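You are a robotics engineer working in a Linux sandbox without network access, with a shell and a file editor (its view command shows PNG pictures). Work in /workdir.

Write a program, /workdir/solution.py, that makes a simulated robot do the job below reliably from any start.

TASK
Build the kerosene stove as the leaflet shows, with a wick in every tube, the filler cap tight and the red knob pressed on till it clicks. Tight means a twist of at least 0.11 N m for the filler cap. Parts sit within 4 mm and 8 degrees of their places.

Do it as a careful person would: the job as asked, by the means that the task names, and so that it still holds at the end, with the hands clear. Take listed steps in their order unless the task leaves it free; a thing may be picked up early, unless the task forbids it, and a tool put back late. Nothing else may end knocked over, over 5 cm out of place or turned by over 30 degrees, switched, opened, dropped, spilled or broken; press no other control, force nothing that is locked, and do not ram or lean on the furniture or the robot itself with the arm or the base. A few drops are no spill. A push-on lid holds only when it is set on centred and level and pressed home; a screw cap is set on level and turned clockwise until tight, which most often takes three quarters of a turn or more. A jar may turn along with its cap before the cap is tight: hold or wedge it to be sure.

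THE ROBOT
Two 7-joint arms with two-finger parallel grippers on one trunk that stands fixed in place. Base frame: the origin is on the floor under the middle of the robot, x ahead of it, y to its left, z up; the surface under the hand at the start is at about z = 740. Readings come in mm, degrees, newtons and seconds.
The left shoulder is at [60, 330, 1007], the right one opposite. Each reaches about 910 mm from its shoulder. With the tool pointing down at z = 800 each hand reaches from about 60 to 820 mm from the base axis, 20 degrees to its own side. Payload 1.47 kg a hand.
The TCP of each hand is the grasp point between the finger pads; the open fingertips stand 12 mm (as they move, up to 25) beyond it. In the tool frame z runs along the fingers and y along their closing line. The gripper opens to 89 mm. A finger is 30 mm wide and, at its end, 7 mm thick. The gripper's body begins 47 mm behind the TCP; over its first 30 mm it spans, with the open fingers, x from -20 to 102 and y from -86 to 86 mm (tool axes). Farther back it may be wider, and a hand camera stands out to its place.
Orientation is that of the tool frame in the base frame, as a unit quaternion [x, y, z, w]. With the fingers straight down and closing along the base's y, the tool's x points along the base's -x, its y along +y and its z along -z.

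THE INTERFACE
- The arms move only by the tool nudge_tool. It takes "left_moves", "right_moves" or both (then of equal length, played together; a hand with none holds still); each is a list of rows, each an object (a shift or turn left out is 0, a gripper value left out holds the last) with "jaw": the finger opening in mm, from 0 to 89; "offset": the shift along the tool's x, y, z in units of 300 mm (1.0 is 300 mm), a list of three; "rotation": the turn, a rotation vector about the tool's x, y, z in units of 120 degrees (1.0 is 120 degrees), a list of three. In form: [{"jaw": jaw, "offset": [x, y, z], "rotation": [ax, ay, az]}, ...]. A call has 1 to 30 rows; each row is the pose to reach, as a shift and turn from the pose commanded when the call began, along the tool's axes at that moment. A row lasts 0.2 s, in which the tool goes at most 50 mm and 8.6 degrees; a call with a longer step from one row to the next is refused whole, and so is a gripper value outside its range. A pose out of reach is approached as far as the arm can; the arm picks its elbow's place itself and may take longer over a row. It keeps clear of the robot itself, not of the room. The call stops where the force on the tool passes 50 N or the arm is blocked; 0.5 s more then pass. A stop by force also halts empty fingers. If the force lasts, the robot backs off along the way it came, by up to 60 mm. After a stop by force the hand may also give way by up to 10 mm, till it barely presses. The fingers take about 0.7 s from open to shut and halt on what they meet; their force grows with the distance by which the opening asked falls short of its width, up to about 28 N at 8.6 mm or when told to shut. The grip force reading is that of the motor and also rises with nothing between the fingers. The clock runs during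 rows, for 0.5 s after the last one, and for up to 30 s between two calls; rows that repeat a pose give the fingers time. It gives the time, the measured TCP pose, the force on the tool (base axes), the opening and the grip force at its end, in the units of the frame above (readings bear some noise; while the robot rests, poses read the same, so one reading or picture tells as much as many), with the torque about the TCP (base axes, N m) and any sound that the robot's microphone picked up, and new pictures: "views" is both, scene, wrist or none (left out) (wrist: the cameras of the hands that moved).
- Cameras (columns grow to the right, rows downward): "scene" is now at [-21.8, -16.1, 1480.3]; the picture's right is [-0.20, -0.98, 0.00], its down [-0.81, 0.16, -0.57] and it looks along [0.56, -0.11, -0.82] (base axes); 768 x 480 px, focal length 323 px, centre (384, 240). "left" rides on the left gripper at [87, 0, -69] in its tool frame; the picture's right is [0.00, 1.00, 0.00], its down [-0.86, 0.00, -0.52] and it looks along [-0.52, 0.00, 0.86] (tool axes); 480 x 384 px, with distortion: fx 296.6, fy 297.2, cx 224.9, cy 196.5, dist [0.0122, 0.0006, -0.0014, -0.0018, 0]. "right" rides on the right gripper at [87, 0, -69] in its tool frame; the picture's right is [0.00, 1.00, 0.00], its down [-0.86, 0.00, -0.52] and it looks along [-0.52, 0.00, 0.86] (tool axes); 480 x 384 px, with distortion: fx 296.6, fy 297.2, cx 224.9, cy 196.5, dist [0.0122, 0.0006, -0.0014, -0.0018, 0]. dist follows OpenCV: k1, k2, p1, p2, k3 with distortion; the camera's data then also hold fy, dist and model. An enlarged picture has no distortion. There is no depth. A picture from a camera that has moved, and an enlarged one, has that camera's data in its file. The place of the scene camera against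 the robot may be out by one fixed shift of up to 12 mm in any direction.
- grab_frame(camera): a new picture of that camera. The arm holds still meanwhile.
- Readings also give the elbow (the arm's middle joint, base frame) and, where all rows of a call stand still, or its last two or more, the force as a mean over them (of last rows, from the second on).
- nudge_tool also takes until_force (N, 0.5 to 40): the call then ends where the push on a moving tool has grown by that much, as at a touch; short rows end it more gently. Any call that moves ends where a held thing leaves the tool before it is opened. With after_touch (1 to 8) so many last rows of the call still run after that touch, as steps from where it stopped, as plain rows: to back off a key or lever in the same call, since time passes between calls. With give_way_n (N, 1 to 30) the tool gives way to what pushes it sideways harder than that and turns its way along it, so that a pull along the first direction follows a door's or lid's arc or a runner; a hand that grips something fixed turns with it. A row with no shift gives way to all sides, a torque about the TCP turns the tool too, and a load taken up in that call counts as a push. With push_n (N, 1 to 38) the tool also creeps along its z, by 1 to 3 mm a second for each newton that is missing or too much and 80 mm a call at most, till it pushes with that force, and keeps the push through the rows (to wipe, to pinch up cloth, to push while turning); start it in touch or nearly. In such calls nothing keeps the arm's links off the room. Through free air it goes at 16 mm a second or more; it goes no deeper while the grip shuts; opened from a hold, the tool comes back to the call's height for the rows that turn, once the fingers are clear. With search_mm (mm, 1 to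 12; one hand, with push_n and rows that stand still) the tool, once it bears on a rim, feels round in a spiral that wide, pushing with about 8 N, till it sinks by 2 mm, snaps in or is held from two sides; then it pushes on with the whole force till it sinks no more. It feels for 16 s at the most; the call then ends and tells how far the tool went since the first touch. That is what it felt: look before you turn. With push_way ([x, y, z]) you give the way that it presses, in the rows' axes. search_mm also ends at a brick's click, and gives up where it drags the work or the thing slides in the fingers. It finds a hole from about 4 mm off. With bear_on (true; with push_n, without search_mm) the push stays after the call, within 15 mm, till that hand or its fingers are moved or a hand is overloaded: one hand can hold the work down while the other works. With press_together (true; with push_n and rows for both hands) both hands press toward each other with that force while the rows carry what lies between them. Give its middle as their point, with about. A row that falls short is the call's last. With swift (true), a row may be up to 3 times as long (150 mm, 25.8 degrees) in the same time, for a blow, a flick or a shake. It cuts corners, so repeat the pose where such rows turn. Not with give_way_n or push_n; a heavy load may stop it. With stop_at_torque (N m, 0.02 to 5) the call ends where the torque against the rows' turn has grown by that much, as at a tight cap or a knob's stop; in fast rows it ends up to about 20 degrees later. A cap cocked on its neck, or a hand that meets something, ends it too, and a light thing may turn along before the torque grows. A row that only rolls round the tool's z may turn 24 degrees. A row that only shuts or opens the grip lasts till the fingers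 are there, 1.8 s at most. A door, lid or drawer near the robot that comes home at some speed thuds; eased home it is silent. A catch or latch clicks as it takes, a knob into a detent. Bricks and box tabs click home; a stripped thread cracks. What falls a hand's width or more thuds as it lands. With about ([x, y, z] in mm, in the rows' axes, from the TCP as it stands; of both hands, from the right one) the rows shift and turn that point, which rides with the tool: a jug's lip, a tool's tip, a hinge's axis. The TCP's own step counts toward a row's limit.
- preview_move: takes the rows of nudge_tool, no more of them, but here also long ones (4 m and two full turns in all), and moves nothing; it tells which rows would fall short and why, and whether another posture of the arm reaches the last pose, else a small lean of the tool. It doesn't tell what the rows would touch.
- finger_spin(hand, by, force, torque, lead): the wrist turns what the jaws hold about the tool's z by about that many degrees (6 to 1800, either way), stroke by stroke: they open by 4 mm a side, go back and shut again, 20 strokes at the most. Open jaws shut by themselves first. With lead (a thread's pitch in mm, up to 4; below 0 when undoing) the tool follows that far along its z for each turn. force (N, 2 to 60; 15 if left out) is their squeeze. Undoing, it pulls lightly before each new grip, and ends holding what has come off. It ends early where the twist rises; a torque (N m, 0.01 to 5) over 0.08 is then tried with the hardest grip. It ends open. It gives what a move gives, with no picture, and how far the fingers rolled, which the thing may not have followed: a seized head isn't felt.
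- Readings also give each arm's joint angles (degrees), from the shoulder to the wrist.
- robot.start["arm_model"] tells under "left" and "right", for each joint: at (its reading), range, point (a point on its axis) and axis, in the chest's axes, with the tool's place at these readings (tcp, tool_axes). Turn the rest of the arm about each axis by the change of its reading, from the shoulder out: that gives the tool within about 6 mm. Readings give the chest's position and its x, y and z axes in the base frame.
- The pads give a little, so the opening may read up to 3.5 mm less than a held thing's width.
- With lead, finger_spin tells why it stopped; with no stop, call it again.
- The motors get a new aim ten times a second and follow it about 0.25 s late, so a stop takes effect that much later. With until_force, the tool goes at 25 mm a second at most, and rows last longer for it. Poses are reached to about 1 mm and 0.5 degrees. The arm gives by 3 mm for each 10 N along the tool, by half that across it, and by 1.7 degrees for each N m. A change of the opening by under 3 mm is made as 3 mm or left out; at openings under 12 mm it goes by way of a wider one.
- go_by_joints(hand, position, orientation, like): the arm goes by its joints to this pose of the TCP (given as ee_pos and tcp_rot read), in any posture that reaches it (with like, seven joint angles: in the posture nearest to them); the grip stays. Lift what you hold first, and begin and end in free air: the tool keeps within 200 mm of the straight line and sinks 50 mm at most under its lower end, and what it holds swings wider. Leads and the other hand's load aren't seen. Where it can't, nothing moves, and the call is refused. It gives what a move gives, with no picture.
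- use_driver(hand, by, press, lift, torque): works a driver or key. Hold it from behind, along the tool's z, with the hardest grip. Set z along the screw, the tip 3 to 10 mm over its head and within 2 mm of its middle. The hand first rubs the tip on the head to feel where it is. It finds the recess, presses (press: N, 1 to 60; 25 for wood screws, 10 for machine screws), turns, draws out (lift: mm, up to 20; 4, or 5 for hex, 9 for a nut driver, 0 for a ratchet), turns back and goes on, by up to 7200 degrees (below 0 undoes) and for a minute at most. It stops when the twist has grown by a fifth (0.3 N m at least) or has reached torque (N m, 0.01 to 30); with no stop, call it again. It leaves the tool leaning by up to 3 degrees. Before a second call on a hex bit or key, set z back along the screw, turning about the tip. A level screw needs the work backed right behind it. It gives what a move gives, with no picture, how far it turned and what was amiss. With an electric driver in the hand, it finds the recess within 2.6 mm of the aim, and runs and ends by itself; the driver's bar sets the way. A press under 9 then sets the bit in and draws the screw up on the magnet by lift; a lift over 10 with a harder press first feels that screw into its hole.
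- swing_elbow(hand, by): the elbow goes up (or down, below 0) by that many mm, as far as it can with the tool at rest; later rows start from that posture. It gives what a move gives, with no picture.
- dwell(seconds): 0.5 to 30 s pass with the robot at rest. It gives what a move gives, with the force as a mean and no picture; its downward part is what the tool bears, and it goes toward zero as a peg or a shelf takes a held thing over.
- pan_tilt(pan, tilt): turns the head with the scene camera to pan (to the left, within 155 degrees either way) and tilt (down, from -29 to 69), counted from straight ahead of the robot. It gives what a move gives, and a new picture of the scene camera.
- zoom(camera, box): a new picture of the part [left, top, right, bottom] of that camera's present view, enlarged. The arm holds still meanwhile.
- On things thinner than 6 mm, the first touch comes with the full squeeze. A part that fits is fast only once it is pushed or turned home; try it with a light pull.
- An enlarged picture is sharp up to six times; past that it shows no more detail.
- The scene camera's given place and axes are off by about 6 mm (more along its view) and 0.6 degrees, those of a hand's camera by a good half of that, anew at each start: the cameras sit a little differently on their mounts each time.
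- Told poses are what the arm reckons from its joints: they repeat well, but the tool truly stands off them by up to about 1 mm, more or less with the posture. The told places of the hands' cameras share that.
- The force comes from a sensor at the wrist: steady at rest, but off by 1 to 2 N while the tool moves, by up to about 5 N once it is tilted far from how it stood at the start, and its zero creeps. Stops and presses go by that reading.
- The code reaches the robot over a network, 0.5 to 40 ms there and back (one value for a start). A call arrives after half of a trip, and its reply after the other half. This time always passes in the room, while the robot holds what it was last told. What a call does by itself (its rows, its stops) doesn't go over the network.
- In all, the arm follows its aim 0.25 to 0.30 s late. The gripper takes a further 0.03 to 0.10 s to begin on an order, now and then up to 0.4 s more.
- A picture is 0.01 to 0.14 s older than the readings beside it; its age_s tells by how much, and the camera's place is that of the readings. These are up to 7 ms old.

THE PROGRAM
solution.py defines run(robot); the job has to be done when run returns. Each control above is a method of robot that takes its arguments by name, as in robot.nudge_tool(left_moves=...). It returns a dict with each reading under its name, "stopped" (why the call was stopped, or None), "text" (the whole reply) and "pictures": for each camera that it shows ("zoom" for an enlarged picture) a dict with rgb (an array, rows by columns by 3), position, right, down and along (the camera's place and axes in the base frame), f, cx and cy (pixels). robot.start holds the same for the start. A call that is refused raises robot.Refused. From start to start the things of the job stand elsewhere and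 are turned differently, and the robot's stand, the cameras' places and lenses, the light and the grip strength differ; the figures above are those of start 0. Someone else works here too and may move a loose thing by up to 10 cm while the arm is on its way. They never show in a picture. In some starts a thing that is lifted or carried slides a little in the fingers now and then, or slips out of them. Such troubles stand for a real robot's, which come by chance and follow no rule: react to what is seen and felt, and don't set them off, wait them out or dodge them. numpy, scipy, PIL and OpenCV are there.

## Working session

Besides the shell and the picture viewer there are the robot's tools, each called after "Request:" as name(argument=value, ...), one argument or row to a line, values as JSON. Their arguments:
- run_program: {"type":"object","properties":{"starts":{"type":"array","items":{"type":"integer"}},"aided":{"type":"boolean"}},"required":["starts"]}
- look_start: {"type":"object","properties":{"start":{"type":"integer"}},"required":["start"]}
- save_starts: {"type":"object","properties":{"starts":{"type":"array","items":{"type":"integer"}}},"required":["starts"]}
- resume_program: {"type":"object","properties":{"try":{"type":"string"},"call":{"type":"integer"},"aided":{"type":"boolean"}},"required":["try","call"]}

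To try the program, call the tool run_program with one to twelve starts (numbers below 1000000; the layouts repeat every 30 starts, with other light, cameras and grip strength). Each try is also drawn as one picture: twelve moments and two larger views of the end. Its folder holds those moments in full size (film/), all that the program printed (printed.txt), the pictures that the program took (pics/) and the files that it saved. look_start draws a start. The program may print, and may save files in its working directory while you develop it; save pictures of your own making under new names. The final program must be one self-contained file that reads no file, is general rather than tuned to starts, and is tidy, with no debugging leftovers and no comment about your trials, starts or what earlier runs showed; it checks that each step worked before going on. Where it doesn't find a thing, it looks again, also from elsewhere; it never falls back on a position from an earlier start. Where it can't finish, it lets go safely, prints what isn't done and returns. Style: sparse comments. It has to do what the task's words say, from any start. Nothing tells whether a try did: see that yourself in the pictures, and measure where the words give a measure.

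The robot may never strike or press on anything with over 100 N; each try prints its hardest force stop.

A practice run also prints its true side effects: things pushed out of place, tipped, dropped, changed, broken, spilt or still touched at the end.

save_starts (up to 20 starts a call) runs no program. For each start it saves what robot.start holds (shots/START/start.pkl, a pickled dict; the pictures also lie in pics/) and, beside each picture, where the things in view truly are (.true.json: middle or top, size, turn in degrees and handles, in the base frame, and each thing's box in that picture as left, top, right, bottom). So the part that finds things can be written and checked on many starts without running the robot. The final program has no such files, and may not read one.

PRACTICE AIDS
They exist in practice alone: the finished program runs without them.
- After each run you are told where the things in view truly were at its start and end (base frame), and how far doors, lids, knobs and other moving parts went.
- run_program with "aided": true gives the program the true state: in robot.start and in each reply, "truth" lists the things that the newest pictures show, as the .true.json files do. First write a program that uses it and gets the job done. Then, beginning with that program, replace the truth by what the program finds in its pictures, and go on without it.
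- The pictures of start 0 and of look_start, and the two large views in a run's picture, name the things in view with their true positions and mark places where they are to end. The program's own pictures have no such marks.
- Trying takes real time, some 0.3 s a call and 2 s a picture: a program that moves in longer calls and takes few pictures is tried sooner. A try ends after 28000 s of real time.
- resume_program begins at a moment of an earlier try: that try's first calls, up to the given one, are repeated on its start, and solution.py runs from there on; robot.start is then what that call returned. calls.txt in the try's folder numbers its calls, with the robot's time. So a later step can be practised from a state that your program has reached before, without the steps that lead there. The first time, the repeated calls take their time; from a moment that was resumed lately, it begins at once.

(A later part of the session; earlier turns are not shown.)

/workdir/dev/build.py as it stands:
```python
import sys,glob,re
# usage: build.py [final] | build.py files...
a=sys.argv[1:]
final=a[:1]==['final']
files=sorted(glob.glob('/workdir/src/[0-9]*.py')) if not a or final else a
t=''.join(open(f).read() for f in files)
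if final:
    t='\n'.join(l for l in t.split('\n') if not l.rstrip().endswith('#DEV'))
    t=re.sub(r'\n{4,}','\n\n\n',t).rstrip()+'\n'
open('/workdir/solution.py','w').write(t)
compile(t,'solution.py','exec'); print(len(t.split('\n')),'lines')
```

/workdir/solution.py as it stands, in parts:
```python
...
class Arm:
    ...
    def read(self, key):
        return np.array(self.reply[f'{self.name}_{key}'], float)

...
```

View /workdir/view/a.jpg

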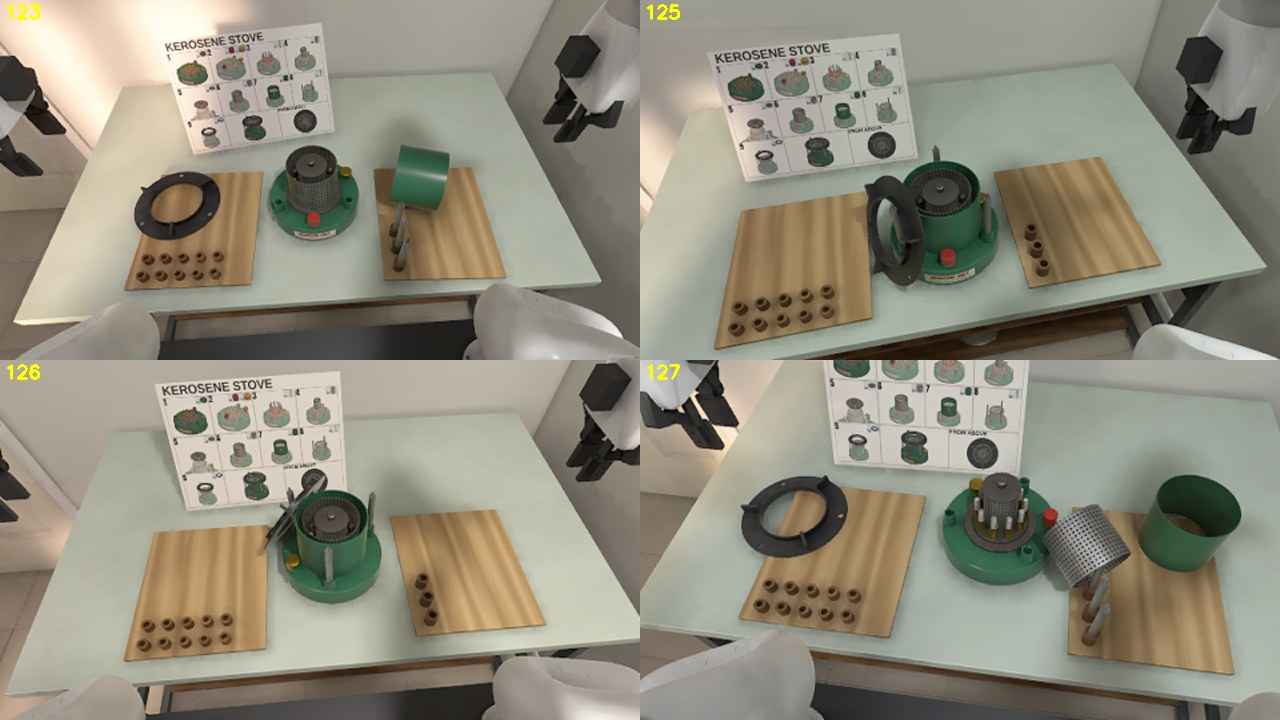

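```bash
cd /workdir; wc -l src/*.py; ls dev | head -100; ls runs 2>/dev/null | tail -5; ls
```

```text
    89 src/00_head.py
    26 src/05_dev.py
   198 src/10_shapes.py
   337 src/20_vision.py
   418 src/30_things.py
   215 src/40_arm.py
   429 src/50_bench.py
   718 src/60_build.py
  2430 total
big.py
build.py
cal30.pkl
cal31.pkl
cal32.pkl
cal33.pkl
cal34.pkl
cal35.pkl
cal36.pkl
cal37.pkl
cal38.pkl
cal39.pkl
cal40.pkl
cal41.pkl
chk.py
collect.py
e40.py
e41.py
e42.py
e43.py
e44.py
e45.py
ed.py
ends.py
final_043.py
fm.py
lastscene.py
lg.sh
m_f.py
m_parts.py
m_parts2.py
m_tank.py
meas.py
mm.py
mont.py
off.py
p_capflip.py
p_drop.py
p_drop2.py
p_drop3.py
p_lane.py
p_push.py
p_survey.py
p_twist.py
slides.py
src_v1
st.py
sv.py
t1.py
t10.py
t11.py
t12.py
t13.py
t14.py
t15.py
t16.py
t17.py
t18.py
t19.py
t2.py
t20.py
t21.py
t22.py
t23.py
t24.py
t25.py
t26.py
t27.py
t28.py
t29.py
t3.py
t30.py
t31.py
t32.py
t33.py
t34.py
t35.py
t36.py
t37.py
t4.py
t40.py
t41.py
t42.py
t43.py
t44.py
t45.py
t5.py
t50.py
t51.py
t52.py
t53.py
t54.py
t55.py
t56.py
t57.py
t58.py
t59.py
t6.py
t60.py
t61.py
046_start123
046_start124
046_start125
046_start126
046_start127
dev
log.txt
pics
runs
shots
solution.py
src
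src_bak_0545
src_bak_1000
src_bak_1100
src_bak_1320
src_bak_1350
start0
view
```

```bash
cd /workdir; python3 dev/build.py final; wc -l solution.py; awk 'length>120' solution.py | head; grep -n "DEV\|truth\|open(\|pickle" solution.py | head; python3 -c "import ast;ast.parse(open('solution.py').read())"; cp solution.py dev/final_047.py
```

```text
2360 lines
2359 solution.py
```

Request:
run_program(
  starts=[247,248,250,251,252,253,254,255,256,257],
)

```text
start 247: the program ran to its end; ended at 979 s after 610 calls; force stops 0; side effects: none; picture: runs/047_start247/film.png
truly, at the start (base frame, mm): stove tank middle [499.0, 51.0, 790.0], turned 7.0 degrees; wick middle [281.0, 459.0, 776.0], turned -90.0 degrees; wick middle [281.0, 419.0, 776.0], turned -90.0 degrees; wick middle [281.0, 379.0, 776.0], turned -90.0 degrees; wick middle [281.0, 339.0, 776.0], turned -90.0 degrees; wick middle [281.0, 299.0, 776.0], turned -90.0 degrees; wick middle [323.0, 459.0, 776.0], turned -90.0 degrees; wick middle [323.0, 419.0, 776.0], turned -90.0 degrees; wick middle [323.0, 379.0, 776.0], turned -90.0 degrees; wick middle [323.0, 339.0, 776.0], turned -90.0 degrees; wick middle [323.0, 299.0, 776.0], turned -90.0 degrees; inner sleeve middle [560.0, -140.0, 791.0], turned -90.0 degrees; outer sleeve middle [301.0, -226.0, 799.0], turned 111.0 degrees; heat shield middle [537.0, -300.0, 806.0], turned -54.0 degrees; flame spreader middle [463.0, -140.0, 762.0], turned -90.0 degrees; stove leg middle [300.0, -130.0, 818.0], turned -90.0 degrees
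truly, at the end (base frame, mm): stove tank middle [499.0, 51.0, 790.0], turned 7.0 degrees; wick middle [456.0, 60.0, 838.0], turned -154.0 degrees; wick middle [470.0, 83.0, 838.0], turned -138.0 degrees; wick middle [494.0, 95.0, 838.0], turned -133.0 degrees; wick middle [521.0, 89.0, 838.0], turned -123.0 degrees; wick middle [539.0, 69.0, 838.0], turned -118.0 degrees; wick middle [459.0, 33.0, 838.0], turned -153.0 degrees; wick middle [478.0, 13.0, 838.0], turned -143.0 degrees; wick middle [504.0, 7.0, 838.0], turned -133.0 degrees; wick middle [529.0, 19.0, 838.0], turned -123.0 degrees; wick middle [543.0, 42.0, 838.0], turned -113.0 degrees; inner sleeve middle [500.0, 51.0, 853.0], turned -68.0 degrees; outer sleeve middle [500.0, 50.0, 853.0], turned 129.0 degrees; heat shield middle [499.0, 50.0, 852.0], turned -16.0 degrees; flame spreader middle [501.0, 50.0, 901.0], turned -73.0 degrees; stove leg middle [424.0, -6.0, 864.0], turned -93.0 degrees
The stove is built.

start 248: the program ran to its end; ended at 957 s after 598 calls; force stops 0; side effects: none; picture: runs/047_start248/film.png
truly, at the start (base frame, mm): stove tank middle [516.0, 54.0, 790.0], turned 178.0 degrees; wick middle [328.0, 432.0, 776.0], turned -87.0 degrees; wick middle [331.0, 392.0, 776.0], turned -87.0 degrees; wick middle [333.0, 352.0, 776.0], turned -87.0 degrees; wick middle [335.0, 312.0, 776.0], turned -87.0 degrees; wick middle [337.0, 272.0, 776.0], turned -87.0 degrees; wick middle [370.0, 435.0, 776.0], turned -87.0 degrees; wick middle [373.0, 395.0, 776.0], turned -87.0 degrees; wick middle [375.0, 355.0, 776.0], turned -87.0 degrees; wick middle [377.0, 315.0, 776.0], turned -87.0 degrees; wick middle [379.0, 275.0, 776.0], turned -87.0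 degrees; inner sleeve middle [667.0, -133.0, 789.0], turned -111.0 degrees; outer sleeve middle [359.0, -364.0, 797.0], turned 177.0 degrees; heat shield middle [668.0, -312.0, 804.0], turned 74.0 degrees; flame spreader middle [517.0, -142.0, 762.0], turned -88.0 degrees; stove leg middle [353.0, -137.0, 818.0], turned -88.0 degrees
truly, at the end (base frame, mm): stove tank middle [515.0, 54.0, 790.0], turned 178.0 degrees; wick middle [472.0, 41.0, 838.0], turned -114.0 degrees; wick middle [488.0, 19.0, 838.0], turned -139.0 degrees; wick middle [513.0, 9.0, 838.0], turned -154.0 degrees; wick middle [540.0, 17.0, 838.0], turned -114.0 degrees; wick middle [557.0, 38.0, 838.0], turned -109.0 degrees; wick middle [473.0, 69.0, 838.0], turned -139.0 degrees; wick middle [490.0, 90.0, 838.0], turned -129.0 degrees; wick middle [517.0, 97.0, 838.0], turned -119.0 degrees; wick middle [543.0, 88.0, 838.0], turned -109.0 degrees; wick middle [558.0, 66.0, 838.0], turned -102.0 degrees; inner sleeve middle [515.0, 54.0, 853.0], turned -89.0 degrees; outer sleeve middle [516.0, 54.0, 853.0], turned -150.0 degrees; heat shield middle [515.0, 54.0, 852.0], turned 111.0 degrees; flame spreader middle [515.0, 55.0, 901.0], turned -71.0 degrees; stove leg middle [435.0, 105.0, 864.0], turned -71.0 degrees
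The stove is built.

start 250: the program ran to its end; ended at 985 s after 615 calls; force stops 0; side effects: none; picture: runs/047_start250/film.png
truly, at the start (base frame, mm): stove tank middle [436.0, -30.0, 790.0], turned -5.0 degrees; wick middle [312.0, 347.0, 776.0], turned -86.0 degrees; wick middle [315.0, 307.0, 776.0], turned -86.0 degrees; wick middle [318.0, 267.0, 776.0], turned -86.0 degrees; wick middle [321.0, 227.0, 776.0], turned -86.0 degrees; wick middle [323.0, 187.0, 776.0], turned -86.0 degrees; wick middle [354.0, 350.0, 776.0], turned -86.0 degrees; wick middle [357.0, 310.0, 776.0], turned -86.0 degrees; wick middle [360.0, 270.0, 776.0], turned -86.0 degrees; wick middle [362.0, 230.0, 776.0], turned -86.0 degrees; wick middle [365.0, 190.0, 776.0], turned -86.0 degrees; inner sleeve middle [690.0, -131.0, 782.0], turned 10.0 degrees; outer sleeve middle [308.0, -347.0, 799.0], turned -54.0 degrees; heat shield middle [532.0, -486.0, 805.0], turned -61.0 degrees; flame spreader middle [463.0, -240.0, 762.0], turned -90.0 degrees; stove leg middle [300.0, -230.0, 818.0], turned -90.0 degrees
truly, at the end (base frame, mm): stove tank middle [436.0, -30.0, 790.0], turned -5.0 degrees; wick middle [432.0, -74.0, 838.0], turned -120.0 degrees; wick middle [459.0, -67.0, 838.0], turned -110.0 degrees; wick middle [477.0, -48.0, 838.0], turned -100.0 degrees; wick middle [395.0, -13.0, 838.0], turned -135.0 degrees; wick middle [413.0, 8.0, 838.0], turned -125.0 degrees; wick middle [439.0, 14.0, 838.0], turned -110.0 degrees; wick middle [464.0, 3.0, 838.0], turned -100.0 degrees; wick middle [479.0, -19.0, 838.0], turned -100.0 degrees; inner sleeve middle [436.0, -30.0, 853.0], turned 31.0 degrees; outer sleeve middle [437.0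, -29.0, 853.0], turned -15.0 degrees; heat shield middle [435.0, -30.0, 852.0], turned -5.0 degrees; flame spreader middle [436.0, -30.0, 901.0], turned -64.0 degrees; stove leg middle [350.0, -71.0, 864.0], turned -63.0 degrees; stove leg middle [443.0, 65.0, 864.0], turned -66.0 degrees; stove leg middle [514.0, -84.0, 864.0], turned -76.0 degrees
The stove is built.

start 251: the program ran to its end; ended at 1032 s after 641 calls; force stops 0; side effects: none; picture: runs/047_start251/film.png
truly, at the start (base frame, mm): stove tank middle [618.0, 128.0, 790.0], turned 0.0 degrees; wick middle [445.0, 505.0, 776.0], turned -90.0 degrees; wick middle [445.0, 465.0, 776.0], turned -90.0 degrees; wick middle [445.0, 425.0, 776.0], turned -90.0 degrees; wick middle [445.0, 385.0, 776.0], turned -90.0 degrees; wick middle [445.0, 345.0, 776.0], turned -90.0 degrees; wick middle [487.0, 505.0, 776.0], turned -90.0 degrees; wick middle [487.0, 465.0, 776.0], turned -90.0 degrees; wick middle [487.0, 425.0, 776.0], turned -90.0 degrees; wick middle [487.0, 385.0, 776.0], turned -90.0 degrees; wick middle [487.0, 345.0, 776.0], turned -90.0 degrees; inner sleeve middle [875.0, 23.0, 782.0], turned 146.0 degrees; outer sleeve middle [463.0, -182.0, 799.0], turned 75.0 degrees; heat shield middle [726.0, -309.0, 804.0], turned 162.0 degrees; flame spreader middle [612.0, -134.0, 762.0], turned -73.0 degrees; stove leg middle [450.0, -80.0, 818.0], turned -90.0 degrees
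truly, at the end (base frame, mm): stove tank middle [619.0, 128.0, 790.0], turned 0.0 degrees; wick middle [576.0, 114.0, 838.0], turned -126.0 degrees; wick middle [593.0, 93.0, 838.0], turned -135.0 degrees; wick middle [618.0, 84.0, 838.0], turned -131.0 degrees; wick middle [644.0, 93.0, 838.0], turned -120.0 degrees; wick middle [660.0, 115.0, 838.0], turned -110.0 degrees; wick middle [576.0, 141.0, 838.0], turned -131.0 degrees; wick middle [593.0, 164.0, 838.0], turned -126.0 degrees; wick middle [619.0, 172.0, 838.0], turned -120.0 degrees; wick middle [645.0, 164.0, 838.0], turned -110.0 degrees; wick middle [661.0, 141.0, 838.0], turned -109.0 degrees; inner sleeve middle [619.0, 128.0, 853.0], turned -153.0 degrees; outer sleeve middle [619.0, 129.0, 853.0], turned 106.0 degrees; heat shield middle [619.0, 128.0, 852.0], turned -153.0 degrees; flame spreader middle [619.0, 128.0, 901.0], turned -59.0 degrees; stove leg middle [536.0, 81.0, 864.0], turned -70.0 degrees
The stove is built.

start 252: the program ran to its end; ended at 1033 s after 640 calls; force stops 0; side effects: none; picture: runs/047_start252/film.png
truly, at the start (base frame, mm): stove tank middle [615.0, 10.0, 790.0], turned -90.0 degrees; wick middle [463.0, 399.0, 776.0], turned -87.0 degrees; wick middle [465.0, 359.0, 776.0], turned -87.0 degrees; wick middle [466.0, 319.0, 776.0], turned -87.0 degrees; wick middle [468.0, 279.0, 776.0], turned -87.0 degrees; wick middle [470.0, 239.0, 776.0], turned -87.0 degrees; wick middle [505.0, 401.0, 776.0], turned -87.0 degrees; wick middle [507.0, 361.0, 776.0], turned -87.0 degrees; wick middle [508.0, 321.0, 776.0], turned -87.0 degrees; wick middle [510.0, 281.0, 776.0], turned -87.0 degrees; wick middle [512.0, 241.0,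 776.0], turned -87.0 degrees; inner sleeve middle [739.0, -183.0, 791.0], turned -17.0 degrees; outer sleeve middle [428.0, -278.0, 799.0], turned 105.0 degrees; heat shield middle [767.0, -341.0, 804.0], turned 61.0 degrees; flame spreader middle [604.0, -193.0, 762.0], turned -89.0 degrees; stove leg middle [441.0, -186.0, 818.0], turned -89.0 degrees
truly, at the end (base frame, mm): stove tank middle [616.0, 10.0, 790.0], turned -90.0 degrees; wick middle [572.0, 10.0, 838.0], turned -132.0 degrees; wick middle [581.0, -16.0, 838.0], turned -127.0 degrees; wick middle [603.0, -32.0, 838.0], turned -116.0 degrees; wick middle [629.0, -31.0, 838.0], turned -112.0 degrees; wick middle [652.0, -16.0, 838.0], turned -107.0 degrees; wick middle [580.0, 36.0, 838.0], turned -127.0 degrees; wick middle [602.0, 52.0, 838.0], turned -124.0 degrees; wick middle [629.0, 52.0, 838.0], turned -112.0 degrees; wick middle [651.0, 36.0, 838.0], turned -107.0 degrees; wick middle [660.0, 10.0, 838.0], turned -102.0 degrees; inner sleeve middle [616.0, 11.0, 853.0], turned 3.0 degrees; outer sleeve middle [615.0, 10.0, 853.0], turned 131.0 degrees; heat shield middle [616.0, 11.0, 852.0], turned 63.0 degrees; flame spreader middle [616.0, 11.0, 901.0], turned -73.0 degrees; stove leg middle [568.0, 92.0, 864.0], turned -69.0 degrees
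The stove is built.

start 253: the program ran to its end; ended at 1009 s after 632 calls; force stops 0; side effects: none; picture: runs/047_start253/film.png
truly, at the start (base frame, mm): stove tank middle [520.0, 13.0, 790.0], turned -82.0 degrees; wick middle [345.0, 405.0, 776.0], turned -90.0 degrees; wick middle [345.0, 365.0, 776.0], turned -90.0 degrees; wick middle [345.0, 325.0, 776.0], turned -90.0 degrees; wick middle [345.0, 285.0, 776.0], turned -90.0 degrees; wick middle [345.0, 245.0, 776.0], turned -90.0 degrees; wick middle [387.0, 405.0, 776.0], turned -90.0 degrees; wick middle [387.0, 365.0, 776.0], turned -90.0 degrees; wick middle [387.0, 325.0, 776.0], turned -90.0 degrees; wick middle [387.0, 285.0, 776.0], turned -90.0 degrees; wick middle [387.0, 245.0, 776.0], turned -90.0 degrees; inner sleeve middle [371.0, -415.0, 791.0], turned 61.0 degrees; outer sleeve middle [349.0, -277.0, 799.0], turned 159.0 degrees; heat shield middle [616.0, -411.0, 804.0], turned 45.0 degrees; flame spreader middle [513.0, -190.0, 762.0], turned -90.0 degrees; stove leg middle [350.0, -180.0, 818.0], turned -90.0 degrees
truly, at the end (base frame, mm): stove tank middle [571.0, -19.0, 790.0], turned -82.0 degrees; wick middle [591.0, -59.0, 838.0], turned -117.0 degrees; wick middle [532.0, 1.0, 838.0], turned -137.0 degrees; wick middle [551.0, 20.0, 838.0], turned -126.0 degrees; wick middle [578.0, 23.0, 838.0], turned -121.0 degrees; wick middle [603.0, 11.0, 838.0], turned -111.0 degrees; wick middle [614.0, -13.0, 838.0], turned -107.0 degrees; outer sleeve middle [571.0, -20.0, 853.0], turned -173.0 degrees; heat shield middle [571.0, -18.0, 852.0], turned 84.0 degrees; flame spreader middle [570.0, -19.0, 901.0], turned -77.0 degrees; stove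 leg middle [512.0, 55.0, 864.0], turned -76.0 degrees; stove leg middle [536.0, -108.0, 864.0], turned -97.0 degrees; stove leg middle [665.0, -5.0, 864.0], turned -81.0 degrees; pot ring middle [571.0, -20.0, 933.0], turned 38.0 degrees; filler cap middle [629.0, -93.0, 810.0], turned 143.0 degrees; wick knob middle [478.0, -33.0, 817.0], turned -4.0 degrees
Trying again: the tank is not where it was.
The stove is built.

start 254: the program ran to its end; ended at 1048 s after 634 calls; force stops 0; side effects: none; picture: runs/047_start254/film.png
truly, at the start (base frame, mm): stove tank middle [419.0, 50.0, 790.0], turned -94.0 degrees; wick middle [236.0, 356.0, 776.0], turned -87.0 degrees; wick middle [238.0, 317.0, 776.0], turned -87.0 degrees; wick middle [240.0, 277.0, 776.0], turned -87.0 degrees; wick middle [275.0, 399.0, 776.0], turned -87.0 degrees; wick middle [278.0, 359.0, 776.0], turned -87.0 degrees; wick middle [280.0, 319.0, 776.0], turned -87.0 degrees; wick middle [282.0, 279.0, 776.0], turned -87.0 degrees; inner sleeve middle [636.0, -127.0, 782.0], turned -42.0 degrees; outer sleeve middle [251.0, -318.0, 799.0], turned 163.0 degrees; heat shield middle [523.0, -287.0, 806.0], turned 177.0 degrees; flame spreader middle [413.0, -140.0, 762.0], turned -90.0 degrees; stove leg middle [250.0, -130.0, 818.0], turned -90.0 degrees; stove leg middle [295.0, -130.0, 818.0], turned -90.0 degrees; stove leg middle [340.0, -130.0, 818.0], turned -90.0 degrees; pot ring middle [464.0, 428.0, 762.0], turned -1.0 degrees
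truly, at the end (base frame, mm): stove tank middle [419.0, 50.0, 790.0], turned -94.0 degrees; wick middle [436.0, 91.0, 838.0], turned -110.0 degrees; wick middle [429.0, 8.0, 838.0], turned 159.0 degrees; inner sleeve middle [420.0, 50.0, 853.0], turned -16.0 degrees; outer sleeve middle [420.0, 49.0, 853.0], turned -41.0 degrees; heat shield middle [419.0, 50.0, 852.0], turned -141.0 degrees; flame spreader middle [421.0, 50.0, 901.0], turned -73.0 degrees; stove leg middle [366.0, -29.0, 864.0], turned -74.0 degrees; stove leg middle [377.0, 135.0, 864.0], turned -75.0 degrees; stove leg middle [514.0, 44.0, 864.0], turned -84.0 degrees; pot ring middle [420.0, 50.0, 933.0], turned -94.0 degrees; filler cap middle [460.0, -34.0, 810.0], turned 7.0 degrees; wick knob middle [325.0, 56.0, 817.0], turned -2.0 degrees; wick board middle [377.0, 344.0, 753.0], turned -87.0 degrees; burner board middle [385.0, -235.0, 759.0], turned -90.0 degrees
The stove is built.

start 255: the program ran to its end; ended at 1119 s after 688 calls; force stops 0; side effects: none; picture: runs/047_start255/film.png
truly, at the start (base frame, mm): stove tank middle [402.0, 70.0, 790.0], turned -87.0 degrees; wick middle [245.0, 455.0, 776.0], turned -90.0 degrees; wick middle [245.0, 415.0, 776.0], turned -90.0 degrees; wick middle [245.0, 375.0, 776.0], turned -90.0 degrees; wick middle [245.0, 335.0, 776.0], turned -90.0 degrees; wick middle [245.0, 295.0, 776.0], turned -90.0 degrees; wick middle [287.0, 455.0, 776.0], turned -90.0 degrees; wick middle [287.0, 415.0, 776.0], turned -90.0 degrees; wick middle [287.0, 375.0, 776.0], turned -90.0 degrees; wick middle [287.0, 335.0, 776.0], turned -90.0 degrees; wick middle [287.0, 295.0, 776.0], turned -90.0 degrees; inner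 sleeve middle [563.0, -149.0, 790.0], turned 148.0 degrees; outer sleeve middle [308.0, -277.0, 799.0], turned 162.0 degrees; heat shield middle [507.0, -365.0, 804.0], turned -173.0 degrees; flame spreader middle [413.0, -140.0, 762.0], turned -90.0 degrees; stove leg middle [250.0, -130.0, 818.0], turned -90.0 degrees
truly, at the end (base frame, mm): stove tank middle [402.0, 70.0, 790.0], turned -87.0 degrees; wick middle [358.0, 67.0, 838.0], turned 178.0 degrees; wick middle [367.0, 42.0, 838.0], turned -156.0 degrees; wick middle [391.0, 27.0, 838.0], turned -142.0 degrees; wick middle [418.0, 28.0, 838.0], turned 178.0 degrees; wick middle [364.0, 93.0, 838.0], turned -157.0 degrees; wick middle [386.0, 110.0, 838.0], turned -147.0 degrees; wick middle [413.0, 112.0, 838.0], turned -142.0 degrees; inner sleeve middle [402.0, 69.0, 853.0], turned -174.0 degrees; outer sleeve middle [402.0, 70.0, 853.0], turned -153.0 degrees; heat shield middle [402.0, 70.0, 852.0], turned -121.0 degrees; flame spreader middle [403.0, 69.0, 901.0], turned -67.0 degrees; stove leg middle [349.0, 149.0, 864.0], turned -76.0 degrees; stove leg middle [359.0, -16.0, 864.0], turned -77.0 degrees; stove leg middle [497.0, 75.0, 864.0], turned -77.0 degrees; pot ring middle [402.0, 69.0, 933.0], turned 33.0 degrees
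Trying again: the red knob is not where it was.
The stove is built.

start 256: the program ran to its end; ended at 1790 s after 1081 calls; force stops 0; side effects: none; picture: runs/047_start256/film.png
truly, at the start (base frame, mm): stove tank middle [615.0, -90.0, 790.0], turned -90.0 degrees; wick middle [428.0, 283.0, 776.0], turned -84.0 degrees; wick middle [432.0, 243.0, 776.0], turned -84.0 degrees; wick middle [436.0, 203.0, 776.0], turned -84.0 degrees; wick middle [440.0, 163.0, 776.0], turned -84.0 degrees; wick middle [443.0, 124.0, 776.0], turned -84.0 degrees; wick middle [470.0, 287.0, 776.0], turned -84.0 degrees; wick middle [473.0, 247.0, 776.0], turned -84.0 degrees; wick middle [477.0, 207.0, 776.0], turned -84.0 degrees; wick middle [481.0, 168.0, 776.0], turned -84.0 degrees; wick middle [485.0, 128.0, 776.0], turned -84.0 degrees; inner sleeve middle [710.0, -290.0, 791.0], turned -90.0 degrees; outer sleeve middle [458.0, -449.0, 799.0], turned 57.0 degrees; heat shield middle [715.0, -474.0, 806.0], turned -145.0 degrees; flame spreader middle [613.0, -290.0, 762.0], turned -90.0 degrees; stove leg middle [450.0, -280.0, 818.0], turned -90.0 degrees
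truly, at the end (base frame, mm): stove tank middle [616.0, -90.0, 790.0], turned -90.0 degrees; wick middle [580.0, -65.0, 838.0], turned -114.0 degrees; wick middle [603.0, -49.0, 838.0], turned -104.0 degrees; wick middle [630.0, -49.0, 838.0], turned -104.0 degrees; wick middle [473.0, 110.0, 776.0], turned -92.0 degrees; wick middle [653.0, -116.0, 838.0], turned -112.0 degrees; wick middle [581.0, -116.0, 838.0], turned -134.0 degrees; wick middle [603.0, -132.0, 838.0], turned -119.0 degrees; wick middle [630.0, -132.0, 838.0], turned -115.0 degrees; wick middle [652.0, -65.0, 838.0], turned -108.0 degrees; wick middle [661.0, -90.0, 838.0], turned -109.0 degrees; inner sleeve middle [710.0, -290.0, 791.0], turned -90.0 degrees; outer sleeve middle [458.0, -449.0, 799.0], turned 57.0 degrees; heat shield middle [715.0, -474.0, 806.0], turned -145.0 degrees; flame spreader middle [613.0, -290.0, 762.0], turned -90.0 degrees; stove leg middle [450.0, -280.0, 818.0], turned -90.0 degrees
Trying again: the red knob is not where it was.
Trying again: the wick slipped out of the fingers.
Trying again: no wick is to be seen.
Trying again: no wick is to be seen.
Stopping: the wick is nowhere to be seen.
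Not done: 1 x wick, 1 x inner sleeve, 1 x flame spreader, 1 x outer sleeve, 1 x heat shield, 3 x leg, 1 x pot ring.

start 257: the program ran to its end; ended at 973 s after 606 calls; force stops 0; side effects: none; picture: runs/047_start257/film.png
truly, at the start (base frame, mm): stove tank middle [570.0, 58.0, 790.0], turned -180.0 degrees; wick middle [378.0, 430.0, 776.0], turned -87.0 degrees; wick middle [380.0, 391.0, 776.0], turned -87.0 degrees; wick middle [382.0, 351.0, 776.0], turned -87.0 degrees; wick middle [385.0, 311.0, 776.0], turned -87.0 degrees; wick middle [387.0, 271.0, 776.0], turned -87.0 degrees; wick middle [419.0, 433.0, 776.0], turned -87.0 degrees; wick middle [422.0, 393.0, 776.0], turned -87.0 degrees; wick middle [424.0, 353.0, 776.0], turned -87.0 degrees; wick middle [427.0, 313.0, 776.0], turned -87.0 degrees; wick middle [429.0, 273.0, 776.0], turned -87.0 degrees; inner sleeve middle [739.0, -132.0, 788.0], turned 126.0 degrees; outer sleeve middle [420.0, -301.0, 799.0], turned 41.0 degrees; heat shield middle [688.0, -297.0, 806.0], turned -82.0 degrees; flame spreader middle [578.0, -142.0, 762.0], turned -84.0 degrees; stove leg middle [415.0, -149.0, 818.0], turned -84.0 degrees
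truly, at the end (base frame, mm): stove tank middle [570.0, 59.0, 790.0], turned 180.0 degrees; wick middle [528.0, 72.0, 838.0], turned -141.0 degrees; wick middle [544.0, 94.0, 838.0], turned -122.0 degrees; wick middle [570.0, 15.0, 838.0], turned -122.0 degrees; wick middle [596.0, 22.0, 838.0], turned -117.0 degrees; wick middle [613.0, 45.0, 838.0], turned -102.0 degrees; wick middle [528.0, 45.0, 838.0], turned -131.0 degrees; wick middle [544.0, 23.0, 838.0], turned -126.0 degrees; wick middle [570.0, 102.0, 838.0], turned -111.0 degrees; wick middle [597.0, 94.0, 838.0], turned -132.0 degrees; wick middle [612.0, 73.0, 838.0], turned -101.0 degrees; inner sleeve middle [571.0, 59.0, 853.0], turned 146.0 degrees; outer sleeve middle [571.0, 58.0, 853.0], turned 68.0 degrees; heat shield middle [571.0, 58.0, 852.0], turned -41.0 degrees; flame spreader middle [572.0, 58.0, 901.0], turned -69.0 degrees; stove leg middle [488.0, 106.0, 864.0], turned -64.0 degrees
The stove is built.
```

```bash
cd /workdir; ls runs/047_start256 runs/047_start256/pics | head -30; ls runs/047_start256/pics | wc -l; cat runs/047_start256/printed.txt | tail; ls runs/047_start256/pics | tail -60
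```

```text
runs/047_start256:
calls.txt
film
film.png
pics
printed.txt
solution.py

runs/047_start256/pics:
000_left.json
000_left.png
000_right.json
000_right.png
000_scene.json
000_scene.png
007_zoom.json
007_zoom.png
008_zoom.json
008_zoom.png
009_zoom.json
009_zoom.png
010_zoom.json
010_zoom.png
011_zoom.json
011_zoom.png
012_zoom.json
012_zoom.png
013_zoom.json
013_zoom.png
014_zoom.json
780
Trying again: the red knob is not where it was.
Trying again: the wick slipped out of the fingers.
Trying again: no wick is to be seen.
Trying again: no wick is to be seen.
Stopping: the wick is nowhere to be seen.
Not done: 1 x wick, 1 x inner sleeve, 1 x flame spreader, 1 x outer sleeve, 1 x heat shield, 3 x leg, 1 x pot ring.
947_zoom.json
947_zoom.png
948_zoom.json
948_zoom.png
949_zoom.json
949_zoom.png
950_zoom.json
950_zoom.png
951_zoom.json
951_zoom.png
952_zoom.json
952_zoom.png
953_zoom.json
953_zoom.png
954_zoom.json
954_zoom.png
955_zoom.json
955_zoom.png
956_zoom.json
956_zoom.png
957_zoom.json
957_zoom.png
958_zoom.json
958_zoom.png
959_zoom.json
959_zoom.png
960_zoom.json
960_zoom.png
963_zoom.json
963_zoom.png
966_zoom.json
966_zoom.png
967_zoom.json
967_zoom.png
970_zoom.json
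970_zoom.png
971_zoom.json
971_zoom.png
974_zoom.json
974_zoom.png
975_zoom.json
975_zoom.png
978_zoom.json
978_zoom.png
982_zoom.json
982_zoom.png
985_zoom.json
985_zoom.png
988_zoom.json
988_zoom.png
989_zoom.json
989_zoom.png
992_zoom.json
992_zoom.png
993_zoom.json
993_zoom.png
996_zoom.json
996_zoom.png
997_zoom.json
997_zoom.png
```

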